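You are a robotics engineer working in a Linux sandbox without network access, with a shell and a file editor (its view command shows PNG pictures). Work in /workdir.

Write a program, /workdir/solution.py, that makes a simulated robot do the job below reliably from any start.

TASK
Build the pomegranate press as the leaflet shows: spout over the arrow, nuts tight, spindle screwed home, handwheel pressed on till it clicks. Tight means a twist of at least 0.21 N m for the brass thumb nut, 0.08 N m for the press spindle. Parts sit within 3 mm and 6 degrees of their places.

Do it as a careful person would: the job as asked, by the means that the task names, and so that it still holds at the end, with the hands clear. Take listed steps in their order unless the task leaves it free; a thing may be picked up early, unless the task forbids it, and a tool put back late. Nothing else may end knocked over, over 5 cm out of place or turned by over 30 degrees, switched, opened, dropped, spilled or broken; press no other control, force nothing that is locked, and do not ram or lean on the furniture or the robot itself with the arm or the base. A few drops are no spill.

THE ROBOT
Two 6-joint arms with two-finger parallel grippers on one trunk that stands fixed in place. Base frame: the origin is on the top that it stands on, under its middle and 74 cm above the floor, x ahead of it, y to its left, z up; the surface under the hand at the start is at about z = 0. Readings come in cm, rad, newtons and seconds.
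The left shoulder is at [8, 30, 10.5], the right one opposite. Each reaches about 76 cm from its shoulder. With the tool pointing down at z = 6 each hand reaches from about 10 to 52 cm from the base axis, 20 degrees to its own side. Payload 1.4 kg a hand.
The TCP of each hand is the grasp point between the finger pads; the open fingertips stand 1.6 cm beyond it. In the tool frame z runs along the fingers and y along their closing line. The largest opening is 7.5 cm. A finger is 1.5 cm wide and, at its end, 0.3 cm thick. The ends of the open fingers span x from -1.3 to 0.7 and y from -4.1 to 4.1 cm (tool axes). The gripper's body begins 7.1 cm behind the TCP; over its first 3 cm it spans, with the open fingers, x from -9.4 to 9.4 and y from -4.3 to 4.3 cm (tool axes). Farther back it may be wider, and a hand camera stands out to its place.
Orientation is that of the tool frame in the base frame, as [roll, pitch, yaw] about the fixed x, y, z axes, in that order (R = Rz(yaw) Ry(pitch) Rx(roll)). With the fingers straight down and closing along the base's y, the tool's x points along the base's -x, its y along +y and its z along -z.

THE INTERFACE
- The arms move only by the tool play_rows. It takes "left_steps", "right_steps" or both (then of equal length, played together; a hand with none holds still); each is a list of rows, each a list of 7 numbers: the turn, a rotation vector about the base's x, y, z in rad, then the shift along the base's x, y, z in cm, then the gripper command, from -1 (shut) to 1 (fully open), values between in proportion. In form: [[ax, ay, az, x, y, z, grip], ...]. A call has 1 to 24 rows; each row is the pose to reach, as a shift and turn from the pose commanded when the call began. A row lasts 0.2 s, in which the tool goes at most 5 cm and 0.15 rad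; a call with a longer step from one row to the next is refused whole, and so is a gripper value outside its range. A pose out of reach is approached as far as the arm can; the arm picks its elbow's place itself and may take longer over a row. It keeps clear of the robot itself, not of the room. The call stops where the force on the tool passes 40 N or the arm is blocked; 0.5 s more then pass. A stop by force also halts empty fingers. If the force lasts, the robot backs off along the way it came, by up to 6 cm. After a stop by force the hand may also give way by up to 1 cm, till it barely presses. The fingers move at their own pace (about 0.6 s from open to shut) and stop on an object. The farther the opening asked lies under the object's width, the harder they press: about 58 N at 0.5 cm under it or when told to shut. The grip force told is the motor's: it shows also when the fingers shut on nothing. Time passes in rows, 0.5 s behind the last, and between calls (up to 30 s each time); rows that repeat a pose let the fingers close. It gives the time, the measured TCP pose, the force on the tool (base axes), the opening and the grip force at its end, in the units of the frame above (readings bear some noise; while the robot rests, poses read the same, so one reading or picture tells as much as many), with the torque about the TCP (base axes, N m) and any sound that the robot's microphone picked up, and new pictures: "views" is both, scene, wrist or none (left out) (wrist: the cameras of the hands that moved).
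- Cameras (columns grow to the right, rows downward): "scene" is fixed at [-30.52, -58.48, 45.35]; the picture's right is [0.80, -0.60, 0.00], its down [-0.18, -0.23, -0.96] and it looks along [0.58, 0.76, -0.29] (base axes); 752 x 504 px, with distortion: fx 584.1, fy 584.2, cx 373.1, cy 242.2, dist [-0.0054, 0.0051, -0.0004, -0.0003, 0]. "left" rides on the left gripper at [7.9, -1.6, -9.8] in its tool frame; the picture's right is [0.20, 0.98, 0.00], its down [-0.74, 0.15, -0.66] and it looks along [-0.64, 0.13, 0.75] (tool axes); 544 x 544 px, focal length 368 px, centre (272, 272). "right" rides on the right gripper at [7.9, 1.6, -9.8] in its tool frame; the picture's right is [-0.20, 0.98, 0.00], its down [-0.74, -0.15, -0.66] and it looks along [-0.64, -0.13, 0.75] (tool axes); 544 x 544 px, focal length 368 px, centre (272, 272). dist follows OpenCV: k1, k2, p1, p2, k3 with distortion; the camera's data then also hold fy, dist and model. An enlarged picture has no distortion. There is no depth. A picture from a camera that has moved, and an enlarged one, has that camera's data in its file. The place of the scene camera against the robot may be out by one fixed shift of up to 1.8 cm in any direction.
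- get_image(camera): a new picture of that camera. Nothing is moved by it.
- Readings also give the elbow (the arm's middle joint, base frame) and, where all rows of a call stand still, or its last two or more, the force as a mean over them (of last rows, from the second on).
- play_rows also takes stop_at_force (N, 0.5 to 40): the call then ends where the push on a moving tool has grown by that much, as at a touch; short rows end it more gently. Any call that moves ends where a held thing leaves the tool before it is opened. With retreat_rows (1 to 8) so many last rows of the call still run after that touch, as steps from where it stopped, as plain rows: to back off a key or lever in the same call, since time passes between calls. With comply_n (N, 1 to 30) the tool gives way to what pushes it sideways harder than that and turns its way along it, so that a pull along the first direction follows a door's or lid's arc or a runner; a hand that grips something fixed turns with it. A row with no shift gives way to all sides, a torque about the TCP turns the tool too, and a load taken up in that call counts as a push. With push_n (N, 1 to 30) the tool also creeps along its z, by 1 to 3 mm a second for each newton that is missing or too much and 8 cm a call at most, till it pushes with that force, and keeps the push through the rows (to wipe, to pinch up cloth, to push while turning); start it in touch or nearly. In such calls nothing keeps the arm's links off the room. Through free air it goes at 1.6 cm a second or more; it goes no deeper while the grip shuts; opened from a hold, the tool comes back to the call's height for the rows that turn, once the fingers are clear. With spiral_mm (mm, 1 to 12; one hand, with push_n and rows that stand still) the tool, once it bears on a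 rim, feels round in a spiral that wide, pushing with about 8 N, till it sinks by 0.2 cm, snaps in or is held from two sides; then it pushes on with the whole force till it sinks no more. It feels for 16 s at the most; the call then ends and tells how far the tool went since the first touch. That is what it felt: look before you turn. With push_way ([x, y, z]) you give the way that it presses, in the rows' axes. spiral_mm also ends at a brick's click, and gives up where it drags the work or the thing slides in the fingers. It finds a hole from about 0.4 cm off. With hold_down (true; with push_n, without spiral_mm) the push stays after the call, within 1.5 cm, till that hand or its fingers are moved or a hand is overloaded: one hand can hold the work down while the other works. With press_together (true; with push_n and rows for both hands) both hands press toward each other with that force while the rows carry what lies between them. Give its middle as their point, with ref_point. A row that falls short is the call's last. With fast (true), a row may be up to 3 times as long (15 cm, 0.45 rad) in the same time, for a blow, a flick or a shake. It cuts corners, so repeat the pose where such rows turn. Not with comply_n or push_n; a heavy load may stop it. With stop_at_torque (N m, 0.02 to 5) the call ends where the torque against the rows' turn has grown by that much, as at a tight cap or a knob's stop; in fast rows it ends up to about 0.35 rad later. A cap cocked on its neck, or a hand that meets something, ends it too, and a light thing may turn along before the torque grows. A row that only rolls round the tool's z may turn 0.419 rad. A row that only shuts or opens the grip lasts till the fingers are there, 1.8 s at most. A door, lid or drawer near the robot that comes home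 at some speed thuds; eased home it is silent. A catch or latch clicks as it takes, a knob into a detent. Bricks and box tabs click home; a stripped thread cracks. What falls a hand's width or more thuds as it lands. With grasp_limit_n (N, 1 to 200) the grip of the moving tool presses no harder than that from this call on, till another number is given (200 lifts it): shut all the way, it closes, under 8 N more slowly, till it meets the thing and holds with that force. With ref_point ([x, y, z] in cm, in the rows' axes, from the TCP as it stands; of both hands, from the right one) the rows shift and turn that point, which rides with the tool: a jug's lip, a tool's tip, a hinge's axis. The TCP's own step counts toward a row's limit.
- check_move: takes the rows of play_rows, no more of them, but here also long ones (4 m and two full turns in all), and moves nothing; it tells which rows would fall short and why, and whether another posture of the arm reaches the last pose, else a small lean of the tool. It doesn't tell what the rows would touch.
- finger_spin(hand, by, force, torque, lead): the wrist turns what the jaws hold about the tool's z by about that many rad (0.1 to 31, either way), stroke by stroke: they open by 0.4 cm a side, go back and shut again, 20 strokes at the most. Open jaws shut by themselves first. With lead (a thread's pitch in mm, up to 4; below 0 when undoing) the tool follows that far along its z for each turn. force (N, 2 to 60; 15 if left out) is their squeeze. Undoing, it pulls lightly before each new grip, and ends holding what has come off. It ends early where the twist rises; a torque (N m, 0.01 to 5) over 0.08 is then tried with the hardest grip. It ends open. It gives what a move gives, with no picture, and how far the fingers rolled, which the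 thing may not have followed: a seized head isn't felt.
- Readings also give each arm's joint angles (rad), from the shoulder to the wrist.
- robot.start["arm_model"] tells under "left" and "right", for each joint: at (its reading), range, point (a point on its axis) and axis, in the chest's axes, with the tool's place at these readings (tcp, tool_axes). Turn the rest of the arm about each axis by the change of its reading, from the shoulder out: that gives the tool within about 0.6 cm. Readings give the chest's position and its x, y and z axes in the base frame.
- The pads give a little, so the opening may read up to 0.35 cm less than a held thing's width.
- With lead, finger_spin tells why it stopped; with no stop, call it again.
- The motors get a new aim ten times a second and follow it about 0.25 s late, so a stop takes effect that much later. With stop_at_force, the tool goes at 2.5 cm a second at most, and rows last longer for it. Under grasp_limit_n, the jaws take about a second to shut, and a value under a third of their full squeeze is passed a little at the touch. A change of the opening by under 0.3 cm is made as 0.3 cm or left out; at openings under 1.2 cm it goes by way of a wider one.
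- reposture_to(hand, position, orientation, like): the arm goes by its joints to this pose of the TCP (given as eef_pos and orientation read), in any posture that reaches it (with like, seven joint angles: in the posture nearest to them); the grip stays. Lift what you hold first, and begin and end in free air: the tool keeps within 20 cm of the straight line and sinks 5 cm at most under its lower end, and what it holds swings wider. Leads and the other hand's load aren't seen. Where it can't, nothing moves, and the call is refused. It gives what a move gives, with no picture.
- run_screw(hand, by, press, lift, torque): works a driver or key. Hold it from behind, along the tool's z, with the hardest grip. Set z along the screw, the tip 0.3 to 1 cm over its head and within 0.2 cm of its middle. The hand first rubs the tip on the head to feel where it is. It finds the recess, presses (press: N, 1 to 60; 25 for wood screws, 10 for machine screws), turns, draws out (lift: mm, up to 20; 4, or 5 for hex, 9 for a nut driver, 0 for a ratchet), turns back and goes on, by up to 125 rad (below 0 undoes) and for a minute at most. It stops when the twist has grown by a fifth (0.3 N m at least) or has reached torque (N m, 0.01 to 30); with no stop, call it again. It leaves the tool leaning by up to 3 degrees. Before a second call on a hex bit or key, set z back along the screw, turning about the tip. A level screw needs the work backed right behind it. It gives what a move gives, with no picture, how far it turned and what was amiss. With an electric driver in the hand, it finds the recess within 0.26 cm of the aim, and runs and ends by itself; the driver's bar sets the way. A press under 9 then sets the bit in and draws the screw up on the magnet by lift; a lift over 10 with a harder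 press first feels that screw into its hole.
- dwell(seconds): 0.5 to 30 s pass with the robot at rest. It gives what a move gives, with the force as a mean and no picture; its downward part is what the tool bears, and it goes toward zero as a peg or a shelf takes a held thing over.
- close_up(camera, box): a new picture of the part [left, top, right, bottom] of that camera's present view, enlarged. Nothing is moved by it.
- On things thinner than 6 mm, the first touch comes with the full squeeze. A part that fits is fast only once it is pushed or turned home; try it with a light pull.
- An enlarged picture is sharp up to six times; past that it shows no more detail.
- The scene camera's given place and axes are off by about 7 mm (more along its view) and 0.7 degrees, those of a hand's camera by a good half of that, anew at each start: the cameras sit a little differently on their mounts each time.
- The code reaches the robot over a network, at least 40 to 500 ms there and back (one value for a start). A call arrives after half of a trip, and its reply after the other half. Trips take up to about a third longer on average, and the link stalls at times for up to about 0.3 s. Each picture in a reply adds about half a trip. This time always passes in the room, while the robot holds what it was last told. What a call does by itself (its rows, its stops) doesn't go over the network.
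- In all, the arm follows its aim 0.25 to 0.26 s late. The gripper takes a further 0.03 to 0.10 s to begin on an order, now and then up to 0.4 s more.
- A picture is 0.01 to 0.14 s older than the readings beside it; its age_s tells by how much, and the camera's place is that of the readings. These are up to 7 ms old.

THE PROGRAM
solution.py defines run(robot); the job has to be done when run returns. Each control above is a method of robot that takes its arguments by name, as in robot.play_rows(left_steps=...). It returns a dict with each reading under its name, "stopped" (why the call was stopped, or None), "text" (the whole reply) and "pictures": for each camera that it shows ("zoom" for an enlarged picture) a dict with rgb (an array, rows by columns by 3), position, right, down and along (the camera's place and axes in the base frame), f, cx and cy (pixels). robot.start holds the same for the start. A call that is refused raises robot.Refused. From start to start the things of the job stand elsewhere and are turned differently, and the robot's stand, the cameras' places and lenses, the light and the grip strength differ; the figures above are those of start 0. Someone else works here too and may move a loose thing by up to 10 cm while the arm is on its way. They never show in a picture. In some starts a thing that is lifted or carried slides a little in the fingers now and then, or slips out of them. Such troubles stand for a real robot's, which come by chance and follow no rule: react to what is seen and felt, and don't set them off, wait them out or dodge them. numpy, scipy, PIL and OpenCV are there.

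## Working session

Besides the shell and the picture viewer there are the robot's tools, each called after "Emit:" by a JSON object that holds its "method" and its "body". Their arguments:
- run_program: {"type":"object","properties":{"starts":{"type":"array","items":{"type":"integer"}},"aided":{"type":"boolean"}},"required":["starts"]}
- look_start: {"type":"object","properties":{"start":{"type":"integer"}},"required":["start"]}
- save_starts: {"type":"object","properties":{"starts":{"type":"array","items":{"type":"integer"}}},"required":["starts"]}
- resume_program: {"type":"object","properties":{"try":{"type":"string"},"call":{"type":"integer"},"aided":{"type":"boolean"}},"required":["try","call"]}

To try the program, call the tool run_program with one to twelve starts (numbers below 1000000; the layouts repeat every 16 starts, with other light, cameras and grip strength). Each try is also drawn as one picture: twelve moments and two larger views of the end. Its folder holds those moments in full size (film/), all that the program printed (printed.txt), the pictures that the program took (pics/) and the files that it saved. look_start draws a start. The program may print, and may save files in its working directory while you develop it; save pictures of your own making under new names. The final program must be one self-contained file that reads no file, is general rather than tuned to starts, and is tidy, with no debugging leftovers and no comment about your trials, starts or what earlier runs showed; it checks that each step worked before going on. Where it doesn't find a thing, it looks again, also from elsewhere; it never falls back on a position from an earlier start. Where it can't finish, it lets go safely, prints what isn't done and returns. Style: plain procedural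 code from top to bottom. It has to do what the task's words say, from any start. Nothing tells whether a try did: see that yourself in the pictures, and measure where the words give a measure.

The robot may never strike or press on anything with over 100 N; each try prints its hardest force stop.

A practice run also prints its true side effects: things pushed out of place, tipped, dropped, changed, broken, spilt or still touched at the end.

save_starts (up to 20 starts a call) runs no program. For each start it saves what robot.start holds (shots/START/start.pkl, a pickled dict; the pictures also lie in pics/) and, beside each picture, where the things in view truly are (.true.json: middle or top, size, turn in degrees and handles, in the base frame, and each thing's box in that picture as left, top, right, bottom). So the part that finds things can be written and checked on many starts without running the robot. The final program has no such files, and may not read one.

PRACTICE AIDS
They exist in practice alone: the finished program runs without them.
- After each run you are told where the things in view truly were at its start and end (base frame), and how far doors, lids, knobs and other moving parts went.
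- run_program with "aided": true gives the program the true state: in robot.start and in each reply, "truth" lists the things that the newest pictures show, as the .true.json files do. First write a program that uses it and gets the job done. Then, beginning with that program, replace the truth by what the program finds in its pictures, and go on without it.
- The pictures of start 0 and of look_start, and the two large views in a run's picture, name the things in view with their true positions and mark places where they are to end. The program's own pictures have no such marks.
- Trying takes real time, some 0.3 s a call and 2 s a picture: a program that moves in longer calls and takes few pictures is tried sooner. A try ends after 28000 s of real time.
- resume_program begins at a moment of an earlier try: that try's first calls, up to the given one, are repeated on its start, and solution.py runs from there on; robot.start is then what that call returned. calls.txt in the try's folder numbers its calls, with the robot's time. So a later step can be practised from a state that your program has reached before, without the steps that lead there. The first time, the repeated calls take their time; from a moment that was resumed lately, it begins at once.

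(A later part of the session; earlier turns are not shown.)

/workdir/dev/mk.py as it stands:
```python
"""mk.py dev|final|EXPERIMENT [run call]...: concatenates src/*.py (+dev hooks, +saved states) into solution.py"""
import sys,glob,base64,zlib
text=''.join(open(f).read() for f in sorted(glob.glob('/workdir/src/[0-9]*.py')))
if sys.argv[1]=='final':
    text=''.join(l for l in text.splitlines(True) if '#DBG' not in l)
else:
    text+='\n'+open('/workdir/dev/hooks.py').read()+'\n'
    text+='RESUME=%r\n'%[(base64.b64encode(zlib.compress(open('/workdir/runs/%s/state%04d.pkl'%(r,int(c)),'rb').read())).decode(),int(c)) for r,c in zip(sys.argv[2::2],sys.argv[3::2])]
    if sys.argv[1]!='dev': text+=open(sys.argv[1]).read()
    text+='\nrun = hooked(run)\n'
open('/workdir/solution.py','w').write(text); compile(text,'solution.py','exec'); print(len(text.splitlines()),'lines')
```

```bash
cd /workdir; cat src/5_motion.py src/6_survey.py; tail -n 5 tmp/dry.txt | cut -c1-200
```

```text
# ---------------------------------------------------------------- keeping clear

# Balls that fill the arm: link, centre, radius.
ARM_BALLS = np.array([[0, 0, 0, 5, 4.6], [0, 0, 0, 13, 4.0], [0, 0, 0, 20, 3.6], [1, 0, 2, 0, 5.2], [1, 0, -2, 0, 5.2],
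                      [1, 6, 0, 6, 4.2], [1, 10.5, 0, 6, 3.9], [1, 14.5, 0, 6, 3.9], [1, 18.5, 0, 6, 4.5], [2, 0, 1.5, 0, 4.4],
                      [2, 0, -1.5, 0, 4.4], [2, 0, 0, -4.5, 4.4], [2, 5.2, 0, -7.4, 3.6]])
ROBOT_BODY = [disc(5.5, 0, 80)] + [piece for sign in SIDES.values() for piece in moved_by(
    [disc(5.5, 0, 11), slab(4.2, 10.5, 0.5, 0, 2)], shift(6, 30 * sign))]
# The robot keeps these balls of its hand (tool frame of the left one) out of these round its shoulder.
GUARDED_HAND = np.array([[8.1, -1.7, -11.6, 1.2], [-0.7, 3, -6, 3.2], [-0.7, -3, -6, 3.2], [-0.3, 3, -1.3, 1.6],
                         [-0.3, -3, -1.3, 1.6], [-3, 0, -14.5, 4.3]])
GUARDED_SHOULDER = np.array([[-0.6, 0, 0.3, 6.1], [-1.6, 0, 4.2, 7.0], [-0.6, 0, 8.3, 5.6]])
PARKED = np.array([-0.5, -0.55, 1.5, 1.25, np.pi / 2, 0])       # where an arm waits while the other one works


def arm_balls(side, joints, opening, load=None):
    """Centres and radii of balls that fill the arm, the hand and its load (kind, pose in the hand)."""
    frames, balls = links(side, joints + ARMS[side]["offsets"]), hand_balls(side, round(opening, 1))
    if load:
        lining = KINDS[load[0]]["balls"]
        balls = np.vstack([balls, np.c_[carry(load[1], lining[:, :3]), lining[:, 3]]])
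    centres = [carry(frames[int(ball[0])], ball[None, 1:4]) for ball in ARM_BALLS]
    centres.append(carry(frames[-1] @ twist(ARMS[side]["wobble"]), balls[:, :3]))
    return np.concatenate(centres, -2), np.r_[ARM_BALLS[:, 4], balls[:, 3]]


def load_of(side):
    thing = ARMS[side]["load"]
    return thing and (thing["kind"], thing["pose"])


def gaps_to(solids, pose, centres, radii):
    """The least gap from each set of balls to a model; exact up to 3 cm."""
    gaps = np.full(len(centres), 3.0)
    pieces = [piece for piece in solids if piece["solid"]]
    reach = max([0] + [norm(piece["middle"]) + piece["radius"] for piece in pieces]) + 3 + radii
    rows, balls = np.nonzero(np.square(centres - pose[:3, 3]).sum(-1) < reach ** 2)
    for piece in pieces if len(rows) else ():
        points = carry(inv(pose @ piece["at"]), centres[rows, balls])
        near = (np.abs(points[:, :2]) - piece["half"]).max(1) < 3 + radii[balls]
        np.minimum.at(gaps, rows[near], slab_distance(piece, points[near]) - radii[balls[near]])
    return gaps


def gaps_between(centres, radii, others):
    """The least gap from each set of balls to other balls (x, y, z, radius)."""
    distances = cdist(centres.reshape(-1, 3), others[:, :3]) - others[:, 3]
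    return (distances.min(1).reshape(len(centres), -1) - radii).min(1)


def clearance(side, joints, opening, load=None, ignore=()):
    """The least gap from the arm to the table, the things and the robot, for each row of joint readings."""
    joints = np.reshape(joints, (-1, 6))
    centres, radii = arm_balls(side, joints, opening, load)
    hand, big = slice(len(ARM_BALLS), None), radii > 1.3
    gaps = [(centres[..., 2] - radii).min(1)]
    gaps += [(norm(centres[:, hand] - centres[:, k, None], axis=2) - radii[hand]).min(1) - radii[k] for k in range(3)]
    gaps += [gaps_to([piece], np.eye(4), centres[:, hand], radii[hand]) for piece in WORLD["keep_out"]]
    gaps += [gaps_to(solids, pose, centres[:, 1:], radii[1:]) for solids, pose in obstacles(ignore)]
    frames, parked = links(side, joints), np.c_[arm_balls(other_side(side), PARKED, 7.5)]
    guarded = carry(inv(frames[0]) @ frames[-1], GUARDED_HAND[:, :3] * [1, SIDES[side], 1])
    gaps.append(gaps_between(guarded, GUARDED_HAND[:, 3], GUARDED_SHOULDER) + 0.3)
    gaps.append(gaps_between(centres[:, big], radii[big], parked[parked[:, 3] > 2]) - 4)
    return np.min(gaps, 0).clip(max=3)


def other_side(side):
    return "right" if side == "left" else "left"


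def well_clear(side, joints, terminals, care):
    """Which postures are high and clear enough; less is asked near and straight above the terminals (tool pose, gap).

    care is the share of the usual gap that is asked for.
    """
    tools, gap, height = tool_at(side, joints), 2.0, 13.0
    for tool, its_gap in terminals:
        aside = norm(tools[:, :2, 3] - tool[:2, 3], axis=1)
        gap = np.minimum(gap, min(1.5, its_gap - 0.25) + 0.08 * aside + 0.7 * norm((tools - tool)[:, :3, :3], axis=(1, 2)))
        height = np.minimum(height, tool[2, 3] - 1 + 0.5 * aside)
    return ((tools[:, 2, 3] > height) & (joint_room(inverse(side, forward(side, joints))) > -0.016)
            & (clearance(side, joints, ARMS[side]["opening"], load_of(side)) > np.minimum(gap, care * gap)))


def leg_is_free(side, begin, end, terminals, care):
    rough = arm_balls(side, np.linspace(begin, end, 6), ARMS[side]["opening"], load_of(side))[0]
    path = np.linspace(begin, end, int(norm(np.diff(rough, axis=0), axis=2).max(1).sum() / 1.2) + 3)
    return well_clear(side, path[2::4], terminals, care).all() and well_clear(side, path, terminals, care).all()


def route(side, goal):
    """Joint waypoints from here to the goal, on a random road map; None if there is no way."""
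    ends, random = np.array([ARMS[side]["joints"], goal]), WORLD["random"]
    tools = tool_at(side, ends)
    terminals = list(zip(tools, clearance(side, ends, ARMS[side]["opening"], load_of(side))))
    if leg_is_free(side, *ends, terminals, 1):
        return ends
    moves = [(0, 0, z) for z in (2, 4, 7, 11, 15)] + [(way * np.cos(angle), way * np.sin(angle), z) for way, z in (
        (4, 2), (7, 7), (11, 5)) for angle in np.arange(12) * np.pi / 6]
    exits = joints_for(side, shift(*np.transpose(moves))[:, None] @ tools).reshape(-1, 6)
    for count, care in ((200, 1), (500, 1), (600, 0.85), (600, 0.7), (600, 0.6), (600, 0.5)):
        nodes = ends[0] + random.uniform(-0.3, 1.3, (count, 1)).clip(0, 1) * (ends[1] - ends[0])
        nodes += random.uniform(0.2, 1, (count, 1)) * random.normal([0, -0.25, -0.35, 0, 0, 0], [0.3, 0.25, 0.25, 0.2, 0.25, 0.4], (count, 6))
        nodes[:, 3] = nodes[:, 3].clip(max=JOINT_HIGH[3] - 0.05)
        nodes = np.vstack([nodes, exits])
        nodes = nodes[joint_room(nodes) > 0.03]
        nodes = np.vstack([ends, nodes[well_clear(side, nodes, terminals, care)]])
        cost, checked = norm((nodes[:, None] - nodes) * [1.5, 1.5, 1.2, 0.8, 0.6, 0.4], axis=2) ** 1.15 + 0.25, set()
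        for _ in range(count // 2):
            before, chain = dijkstra(cost, indices=0, return_predecessors=True)[1], [1]
            while chain[0] > 0:
                chain.insert(0, before[chain[0]])
            if chain[0] < 0:
                break
            for a, b in zip(chain, chain[1:]):
                if (a, b) not in checked and not leg_is_free(side, nodes[a], nodes[b], terminals, care):
                    near_a, near_b = cost[a] < 0.5, cost[b] < 0.5
                    near_a[a] = near_b[b] = True
                    cost *= 1 + 0.25 * (np.outer(near_a, near_b) | np.outer(near_b, near_a)) * (cost > 0.5)
                    cost[a, b] = cost[b, a] = 0
                    break
                checked.add((a, b))
            else:
                note("route care", care) if care < 1 else None  #DBG
                return nodes[chain]
    return None


# ---------------------------------------------------------------- moving

def take_readings(reply):
    WORLD["heard"] += str(reply.get("heard", ""))
    for side, arm in ARMS.items():
        joints = inverse(side, read_pose(reply, side))
        arm["joints"] = joints if joint_room(joints) > -0.5 else np.delete(reply[side + "_joint angles"], 2)
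        arm["opening"] = max(reply[side + "_gripper_width"], 0.0)
    return reply


def play(side, path, grip=None, **options):
    """Plays joint readings as rows.  The aim leads each joint by its sag and by the slack that its friction leaves."""
    arm, last, aims = ARMS[side], ARMS[side]["joints"], [ARMS[side]["command"]]
    arm["grip"] = arm["grip"] if grip is None else float(np.clip(grip, 0, 7.5))
    for joints in path:
        arm["way"], last = (arm["way"] + (joints - last) / (0.11 * DEG)).clip(-1, 1), joints
        start, step = aims[-1], untwist(inv(aims[-1]) @ forward(side, joints + arm["lead"][:, 0] + arm["lead"][:, 1] * arm["way"]))
        count = int(max(norm(step[:3]) / 0.148, norm(step[3:]) / 4.8)) + 1
        aims += [start @ twist(step * (k + 1) / count) for k in range(count)]
    for first in range(1, len(aims), 24):
        reply = send_rows(side, aims[first:first + 24], **options)
        if reply["stopped"]:
            break
    return reply


def rows_to(side, aims):
    arm = ARMS[side]
    return [[*untwist(aim @ inv(arm["command"]))[:3].tolist(), *(aim - arm["command"])[:3, 3].tolist(), arm["grip"] / 3.75 - 1]
            for aim in aims]


def send_rows(side, aims, **options):
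    arm = ARMS[side]
    reply = take_readings(WORLD["robot"].play_rows(**{side + "_steps": rows_to(side, aims)}, **options))
    reply["stopped"] = reply["stopped"] or "out of reach" in reply["text"] or "push_n" in options
    arm["command"] = forward(side, arm["joints"]) if reply["stopped"] else aims[-1]
    arm["astray"] = arm["astray"] or bool(reply["stopped"])
    return reply


def set_grip(side, opening, **options):
    """Moves the fingers alone; returns the opening that they end at."""
    ARMS[side]["grip"] = float(np.clip(opening, 0, 7.5))
    send_rows(side, [ARMS[side]["command"]] * 3, **options)
    return ARMS[side]["opening"]


def resync(side):
    """After a stop the commanded pose is unknown; an absolute move on the spot, if there is room, makes it known again."""
    arm = ARMS[side]
    aim = forward(side, arm["joints"] + arm["lead"][:, 0])
    with contextlib.suppress(WORLD["robot"].Refused):
        take_readings(WORLD["robot"].reposture_to(
            hand=side, position=aim[:3, 3].tolist(), orientation=Rotation.from_matrix(aim[:3, :3]).as_euler("xyz").tolist(),
            like=np.insert(arm["joints"], 2, 0).tolist()))
        arm.update(command=aim, astray=False)


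def paced(side, path, pace):
    """Rows along a fine joint path, at most pace cm apart, easing in and out."""
    steps = untwist(inv(forward(side, path[:-1])) @ forward(side, path[1:]))
    effort = np.max([norm(steps[:, :3], axis=1) / 0.135, norm(steps[:, 3:], axis=1) / pace,
                     np.abs(np.diff(path, axis=0)).max(1) / 0.17], 0)
    effort = np.r_[0, np.cumsum(effort + 1e-9)]
    count = int(effort[-1]) + 1 + min(3, int(effort[-1] * 1.5))
    speed = np.minimum(np.minimum(np.arange(count) + 1, (np.arange(count)[::-1] + 0.6) * 0.8), 2.0)
    marks = np.cumsum(speed) / speed.sum() * effort[-1]
    return np.transpose([np.interp(marks, effort, joint) for joint in path.T])


def learn_lead(side, start, goal):
    """Learns each joint's sag and slack from where a move through free air has ended."""
    arm, rates = ARMS[side], np.c_[np.ones(6), ARMS[side]["way"]]
    arm["lead_cov"] += np.diag([0.35 * DEG, 0.08 * DEG]) ** 2 * (min(norm(goal - start), 1) + 0.01)
    shared = np.einsum("jab,jb->ja", arm["lead_cov"], rates)
    gain = shared / ((shared * rates).sum(1, keepdims=True) + (0.12 * DEG) ** 2)
    arm["lead"] = (arm["lead"] + gain * (goal - arm["joints"]).clip(-DEG, DEG)[:, None]).clip([-3 * DEG, 0], [3 * DEG, DEG])
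    arm["lead_cov"] -= gain[:, :, None] * shared[:, None]


def straight(side, tool):
    """The joint readings along the straight way to a pose."""
    start = tool_at(side)
    step = untwist(inv(start) @ tool)
    path = joints_for(side, start @ np.array([twist(step * part) for part in np.linspace(0, 1, 13)]))
    path[0] = ARMS[side]["joints"]
    if joint_room(path[1:]).min() < -0.03:
        raise Trouble("a straight move is out of reach")
    return path


def glide(side, tool, pace=1.2, touch=False, grip=None):
    """Moves the tool straight to a pose; touch says that it may meet something."""
    path = straight(side, tool)
    if play(side, paced(side, path, pace), grip)["stopped"] and not touch:
        raise Trouble("the arm was stopped on its way")
    if not touch:
        learn_lead(side, path[0], path[-1])


def settle(side, tool, within, pace=1.2, point=(0, 0, 0)):
    """Moves to a pose in free air and corrects till the point (tool frame) is that near.

    False if the hand has met something on its way down; what that has added to the lead is dropped.
    """
    arm = ARMS[side]
    for _ in range(4):
        miss = tool_at(side) - tool
        note("  settle", (miss @ [*point, 1])[:3], norm(miss[:3, :3]) / DEG / 1.41, *ARMS[side]["lead"].T / DEG)  #DBG
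        if norm((miss @ [*point, 1])[:3] * [1, 1, 0.6]) < within and norm(miss[:3, :3]) < 1.2 * DEG:
            return True
        glide(side, tool, pace)
    blocked = (tool_at(side) - tool)[2, 3] > 0.2 and np.abs(arm["lead"][:, 0]).max() > 1.8 * DEG
    if blocked:
        arm["lead"] = arm["lead"] * [0.25, 0.8]
    return not blocked


def travel(side, goal, grip=None):
    """Goes to these joint readings by a free way; the fingers narrow at its start or widen at its end."""
    arm = ARMS[side]
    if goal is not PARKED:
        park(other_side(side))
    if arm["astray"]:
        resync(side)
    if grip is not None and grip < arm["grip"] - 0.3:
        set_grip(side, grip)
    waypoints = route(side, goal)
    if waypoints is None:
        raise Trouble("the arm finds no free way")
    rows = np.vstack([paced(side, np.linspace(a, b, 15), 4.0) for a, b in zip(waypoints, waypoints[1:])])
    if play(side, rows)["stopped"]:
        raise Trouble("the arm was stopped on its way")
    if arm["astray"]:
        resync(side)
    else:
        learn_lead(side, waypoints[0], goal)
    if grip is not None and abs(grip - arm["grip"]) > 0.3:
        set_grip(side, grip)


def park(side):
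    if norm(ARMS[side]["joints"] - PARKED) > 0.1:
        travel(side, PARKED)


def pointing(x, y, z, yaw=0.0, pitch=0.0):
    """A tool pose: fingers down, turned by yaw, their tips leaning away from the camera by pitch."""
    return shift(x, y, z) @ turn(2, yaw * DEG) @ turn(1, -pitch * DEG) @ DOWN


def views_of(side, place, distance, slant, avoid):
    """Costs and postures of the best views that show a place above the fingers, from about this far and slant,
    and not from the direction avoid."""
    tilt, around, roll = WORLD["random"].uniform(0, [60 * DEG, 2 * np.pi, 2 * np.pi], (20000, 3)).T
    aside, lower, farther = WORLD["random"].normal(0, 1.2, (3, 20000))
    sights = shift(*place) @ turn(2, around) @ turn(1, tilt) @ shift(z=distance * np.exp(0.16 * farther))
    joints = joints_for(side, sights @ DOWN @ turn(2, roll) @ turn(0, 0.06 * lower - 0.35) @ turn(1, 0.12 * aside) @ inv(MOUNT[side]))
    cost = (aside ** 2 + lower ** 2 + farther ** 2 + np.square((tilt / DEG - slant) / 15)
            + 8 * np.exp(-np.square(norm(sights[:, :3, 2] - avoid, axis=1) / 0.35))
            + 0.6 * norm(joints - ARMS[side]["joints"], axis=1) + 1.5 * (norm(ARMS[side]["joints"] - PARKED) < 0.1))
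    best = np.flatnonzero((joint_room(joints) > 0.05) & (cost < 18))
    best = best[tool_at(side, joints[best])[:, 2, 3] > 7]
    best = best[np.argsort(cost[best])[:700]]
    best = best[clearance(side, joints[best], 7.5, load_of(side)) > 2] if len(best) else best
    return [(cost[index], side, joints[index]) for index in best[:4]]


def look_at(place, distance, slant=0.0, avoid=np.zeros(3)):
    """Brings a hand's camera to where it sees a place well; gives that hand, or None if there is no such view."""
    for _, side, joints in sorted((view for side in SIDES for view in views_of(side, place, distance, slant, avoid)),
                                  key=lambda view: view[0]):
        if route(side, joints) is not None:
            travel(side, joints, None if ARMS[side]["load"] else 7.5)
            return side
    return None


# ---------------------------------------------------------------- the survey

PARTS = ["full rack", "bar", "pan", "floor", "hoop", "full block", "plunger", "wheel", "nut", "nut", "spindle"]


def rests_of(kind, dropped=False):
    """The ways in which a kind of thing may lie, on the table or on top of other things."""
    rests = KINDS[kind]["rests"] if dropped or kind == "nut" else [KINDS[kind]["rests"][kind == "spindle"]]
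    heights = (0, 1.75, 4.0, 4.3, 6.05) if dropped else (0, 1.75) if kind == "nut" else (0,)
    return [shift(z=height) @ rest for height in heights for rest in rests]


def close_looks(thing, distance, slants=(10, 25, 0)):
    """Brings a camera to one view after another of where a thing is thought to be, and yields its hand."""
    place = middle_of(thing["kind"], thing["pose"])
    place[2] = min(place[2], thing["pose"][2, 3] + 4)
    shape = moved_by(KINDS[thing["kind"]]["solids"], thing["pose"])
    for slant in slants:
        WORLD["keep_out"] += shape
        try:
            side = look_at(place, distance + 1.2 * KINDS[thing["kind"]]["radius"], slant, thing["seen_from"])
        finally:
            del WORLD["keep_out"][-len(shape):]
        if side:
            thing["seen_from"] = unit((tool_at(side) @ MOUNT[side])[:3, 3] - place)
            yield side


def confirm(thing):
    """Looks from other sides whether a thing is about where it is thought to be."""
    return any(observe(side, thing, spread_of(thing["pose"], 2, 5, 0.3, 0.2))["there"]
               for side in close_looks(thing, 20, (25, 35)))


def inspect(thing, rests, within=4.0):
    """Finds a thing afresh from near by, about where it was thought to be; tells whether it is there."""
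    place, before = middle_of(thing["kind"], thing["pose"]), thing["pose"]
    for side in close_looks(thing, 19 + within):
        thing["lost"] = True
        merit = detect(observe(side), thing, rests, place, within)
        if merit > 0.72 or merit and confirm(thing):
            return True
        thing["pose"] = before
    thing["lost"] = True
    return False


def search(things, places, distance, slant=0.0, dropped=False):
    """Looks at one place after another till all the lost things are found; a find counts after a second look."""
    WORLD["decoys"] = []
    for place in places:
        if not any(thing["lost"] for thing in things):
            break
        side = look_at(np.r_[place[:2], 0.0], distance, slant)
        shot = side and observe(side)
        for thing in [thing for thing in things
                      if shot and thing["lost"] and detect(shot, thing, rests_of(thing["kind"], dropped))]:
            place = middle_of(thing["kind"], thing["pose"])
            if not (confirm(thing) if thing["kind"] == "base" else inspect(thing, rests_of(thing["kind"], dropped))):
                thing["lost"] = True
                WORLD["decoys"].append((thing["kind"], place))
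    return not any(thing["lost"] for thing in things)


def missing(kind):
    thing = add_thing(kind, np.eye(4), np.zeros((6, 6)))
    thing["lost"] = True
    return thing


def round_the_base(across, ahead):
    """Places on the table in rows before and behind the base, as one winding way."""
    places = [(x, y, 0) for k, y in enumerate(ahead) for x in across[::1 - 2 * (k % 2)]]
    return [place for place in carry(things_of("base")[0]["pose"], np.array(places, float))
            if min(norm(place[:2] - [6, 30 * sign]) for sign in SIDES.values()) > 10]


def find_base():
    """Finds the base and turns its frame so that -y is its front, where the arrow is."""
    base = missing("base")
    WORLD["keep_out"] = [slab(45, 130, 1, -5, 20, at=shift(50)), slab(10, 130, 1, -5, 30, at=shift(68))]
    if not search([base], [(x, y) for x in (35, 22, 48) for y in (25, 5, 50, -15, -40)], 44):
        raise Trouble("the base of the press is not to be found")
    if base["pose"][0, 1] < 0:
        tie(base, base["pose"] @ turn(2, np.pi), adjoint(turn(2, np.pi)) @ own_rates(base["first"]))
    return base


def find_leaflet(base):
    """The leaflet stands behind the base; how far aside is told by where the foot of its sheet shows white."""
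    asides, votes = np.arange(-37, 37.1, 0.5), 0
    sheet = base["pose"] @ shift(y=22.6) @ turn(0, 61.5 * DEG)
    for place in round_the_base((22, -22), (17,)):
        side = look_at(place, 42)
        if side:
            shot = observe(side)
            points = carry(inv(camera_of(shot)) @ sheet, np.array([(x, y, 0) for x in asides for y in (0.7, 1.5, 2.5, 3.5, 5)]))
            votes += (seen_by(shot, points) * (has_colour("leaflet", tints(shot, points)[0]) - 0.35)).reshape(-1, 5).sum(1)
    aside = asides[42 + np.argmax(np.convolve(votes, np.ones(85), "valid"))] if np.any(votes) else 0
    note("leaflet", aside)  #DBG
    return attach(base, "leaflet", shift(aside, 22.6), (0.5, 0.7, 0.8, 0.05))


def survey():
    """Lifts the hands and finds all the parts."""
    for side, sign in SIDES.items():
        take_shot(side)
        glide(side, pointing(36, 29.5 * sign, 29, 0, 32), 3.0)
        resync(side)
    base = find_base()
    scenery = [find_leaflet(base), attach(base, "housing", shift(51.6, 12.4), (0, 1, 0.7, 0.1))]
    attach(base, "wall", shift(y=42.3), (0, 0, 0, 0))["fixed"] = True
    WORLD["keep_out"] = [slab(45, 130, 1, -5, 10, at=shift(50))] + [
        piece for aside in (-1.5, 1.5) for piece in moved_by(KINDS["leaflet"]["solids"], scenery[0]["pose"] @ shift(aside))]
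    parts = [missing(kind) for kind in PARTS]
    search(parts, round_the_base((22, -26), (16,)) + round_the_base((-24, 26), (-10,)), 42)
    for thing in scenery:
        thing["fixed"] = True
    for ahead, slant in (((26, 10, -10), 0), ((32, 18, 2, -14), 20)):
        search(parts, round_the_base((38, 24, 8, -10, -24, -38), ahead), 32, slant, slant > 0)
    for holder, part, places, spreads in (("rack", "stave", RACK_PLACES, (1, 1, 0.06, 0.03)),
                                          ("block", "washer", BLOCK_PLACES, (0.5, 0, 0.1, 0.03))):
        for thing in things_of("full " + holder):
            thing["kind"] = holder
            for place in places:
                attach(thing, part, place, spreads)
    WORLD["keep_out"] = []
    listing(); dump("survey")  #DBG
    return base
```

```bash
cd /workdir; sleep 30; pgrep -f s12.py; tail -n 8 tmp/dry.txt | cut -c1-200; wc -l tmp/dry.txt; cat tmp/s12.py; python dev/mk.py final; python -m pyflakes solution.py 2>&1 | head; grep -n "note(\|dump(\|LOG\|show(\|CANDS\|open(" solution.py | head
```

```text
309: plan nut 0 2.25 1.30 grasp [0.   0.7  0.   0.26 0.   1.92] False
324: turning 0 [ 0.   -0.52  0.   -0.45  0.    1.78] 4.00
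348: plan nut 1 2.06 1.12 grasp [0.   0.7  0.   0.26 0.   1.92] False
365: turning 1 [ 0.   -0.87  0.   -0.57  0.    1.61] 5.00
389: plan spindle 1 4.97 1.47 grasp [ 0.   -1.22  0.   -0.54  0.    5.18] False
405: turning 0 [ 0.   -1.05  0.   -0.53  0.    5.28] 5.00
429: plan wheel 0 2.85 1.08 grasp [ 0.   -0.52  0.   -0.51  0.    2.44] False
87.689857006073 2964
26 tmp/dry.txt
exec(open('/workdir/dev/off.py').read())
def state(run): return int(sorted(glob.glob(f'/workdir/runs/{run}/state*.pkl'))[0][-8:-4])
run=sys.argv[1]; load(run,state(run)); F=fake(); NOTES[:]=[]; dump=lambda *a:0; last_reading=lambda s:""
base=things_of('base')[0]
if len(sys.argv)>2: things_of('leaflet')[0]['pose']=base['pose']@shift(float(sys.argv[2]),22.6)
real_set=set_grip
def set_grip(side,o,**k):
    if o==0 and sys._getframe(1).f_code.co_name in('stroke','press_down'): F.stop=2.6
    if o>0: F.stop=0
    return real_set(side,o,**k)
real_stroke=stroke; N=[0]
def stroke(*a):
    real_stroke(*a); N[0]+=1; a[1]['pose']=a[1]['pose']@shift(z=-0.15); return 0.1,True
real_send=send_rows
def send_rows(side,aims,**k):
    if k.get('push_n',0)>15: WORLD['heard']+='snap'
    return real_send(side,aims,**k)
def inspect(thing,*a): thing['lost']=False; return True
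def confirm(thing): return True
def check_press():
    n=len(list(close_looks(base,20,(25,10,35)))); note("plan press views",n)
real_route=route
def route(side,goal):
    r=real_route(side,goal)
    if r is None:
        ends=np.array([ARMS[side]['joints'],goal]); note('TROUBLE route',ends,tool_at(side,ends)[:,:3,3],clearance(side,ends,ARMS[side]['opening'],load_of(side)),joint_room(ends))
        pickle.dump(dict(THINGS=THINGS,ARMS=ARMS,WORLD={k:v for k,v in WORLD.items() if k!='robot'},goal=goal,side=side),open('/workdir/tmp/route.pkl','wb'))
    return r
t0=time.time(); TRIES=3
try: assemble(base); clear_hands()
except Exception: print(traceback.format_exc()[-900:])
print('\n'.join(n[:400] for n in NOTES if any(k in n for k in('plan','turning','TROUBLE','draw','care')))); print(time.time()-t0, F.n)
2244 lines
python3.13: No module named pyflakes
```

```bash
cd /workdir; ls runs/031_start114 | grep -v "^v0\|^state" | head; sed -n 1,6p runs/031_start114/calls.txt | cut -c1-400; ls runs/031_start114/pics | head -5; ls runs/031_start114/pics | wc -l; sed -n 1,38p dev/hooks.py | cut -c1-220; cat dev/full.py; df -h /workdir | tail -1
```

```text
calls.txt
film
film.png
log.pkl
notes.txt
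pics
printed.txt
solution.py
1 0.1 s get_image
2 3.1 s play_rows
3 4.0 s reposture_to
4 4.2 s get_image
5 6.9 s play_rows
6 7.8 s reposture_to
000_left.json
000_left.png
000_right.json
000_right.png
000_scene.json
338
import pickle, time, traceback, copy
LOG = []
USUAL = ('taken', 't', 'stopped', 'text', 'pictures', 'truth')
NOTES = []
CANDS = []
def note(*a):
    with np.printoptions(precision=2, suppress=True, linewidth=200):
        NOTES.append('%d: ' % (len(LOG) + OFFSET[0]) + ' '.join(('%.2f' % x if isinstance(x, (float, np.floating)) else str(x)) for x in a))
class Spy:
    def __init__(s, robot): s.r = robot; s.start = robot.start; s.Refused = robot.Refused
    def __getattr__(s, name):
        def f(**kw):
            r = getattr(s.r, name)(**kw)
            LOG.append(dict(name=name, kw=kw, r={k: (v if k != 'pictures' else {a: {c: d for c, d in b.items() if c != 'rgb'} for a, b in v.items()}) for k, v in r.items() if k != 'text' or r.get('stopped') or 'out of re
            if r.get('stopped'): note('STOP', name, r['stopped'])
            for k in r:
                if k not in USUAL and not k.startswith(('left_', 'right_', 'chest')) and 'allow a turn' not in k and not k.startswith(('stops so', 'stopped in', 'every row')): note('SAYS', k, r[k])
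            return r
        return f
def hooked(inner):
    def run(robot):
        t0 = time.process_time()
        try: inner(Spy(robot))
        except Exception: print(traceback.format_exc()[-300:]); NOTES.append(traceback.format_exc()); dump('crash')
        print('calls', len(LOG), 'cpu %.0f' % (time.process_time() - t0))
        pickle.dump(dict(log=LOG, offset=OFFSET[0], start={k: (v if k != 'pictures' else {a: {c: d for c, d in b.items() if c != 'rgb'} for a, b in v.items()}) for k, v in robot.start.items()}), open('log.pkl', 'wb'))
        open('notes.txt', 'w').write('\n'.join(NOTES) + '\n')
    return run
SHOW = dict(on=True, dir='.')
def show(shot, name=None):
    note('fits', ' '.join('%s%s:%.2f/%d/%.1f' % ('' if t else '!', k[:5], f['share'], f['count'], f['surprise']) for k, t, f in shot.get('fits', [])))
    if not SHOW['on']: return
    im = cv2.resize(shot['colours'].clip(0, 255).astype(np.uint8)[..., ::-1], None, fx=1.5, fy=1.5, interpolation=cv2.INTER_CUBIC)
    for k, t, f in shot.get('fits', []):
        for (u, v), g in zip(f['pixels'], f['there']):
            cv2.circle(im, (int(((u + .5) * 1.5 - .5) * 16), int(((v + .5) * 1.5 - .5) * 16)), 14, ((0, 255, 0) if t else (0, 255, 255)) if g > 0.5 else ((255, 160, 0) if t else (255, 0, 255)), -1, cv2.LINE_AA, 4)
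    cv2.imwrite('%s/v%04d.jpg' % (SHOW['dir'], len(LOG) + OFFSET[0]), im, [cv2.IMWRITE_JPEG_QUALITY, 88])
NAME={'juice pan':'pan','basket floor':'floor','oak stave':'stave','basket hoop':'hoop','pressing plunger':'plunger','crossbar':'bar','washer':'washer','brass thumb nut':'nut','press spindle':'spindle','handwheel':'wheel

real_run = run
def run(robot):
    if RESUME:
        resume(robot); globals().update(begin=lambda robot: None, survey=lambda: things_of('base')[0])
    try: real_run(robot)
    finally:
        print('troubles', [n.split(' T[')[0].replace(' TROUBLE', '')[:60] for n in NOTES if 'TROUBLE' in n][:8]); dump('end')
/dev/vda        252G   12G   70G  15% /
```

```bash
cd /workdir; python dev/mk.py dev/full.py; rm -rf src_032; cp -r src src_032
```

```text
2368 lines
```

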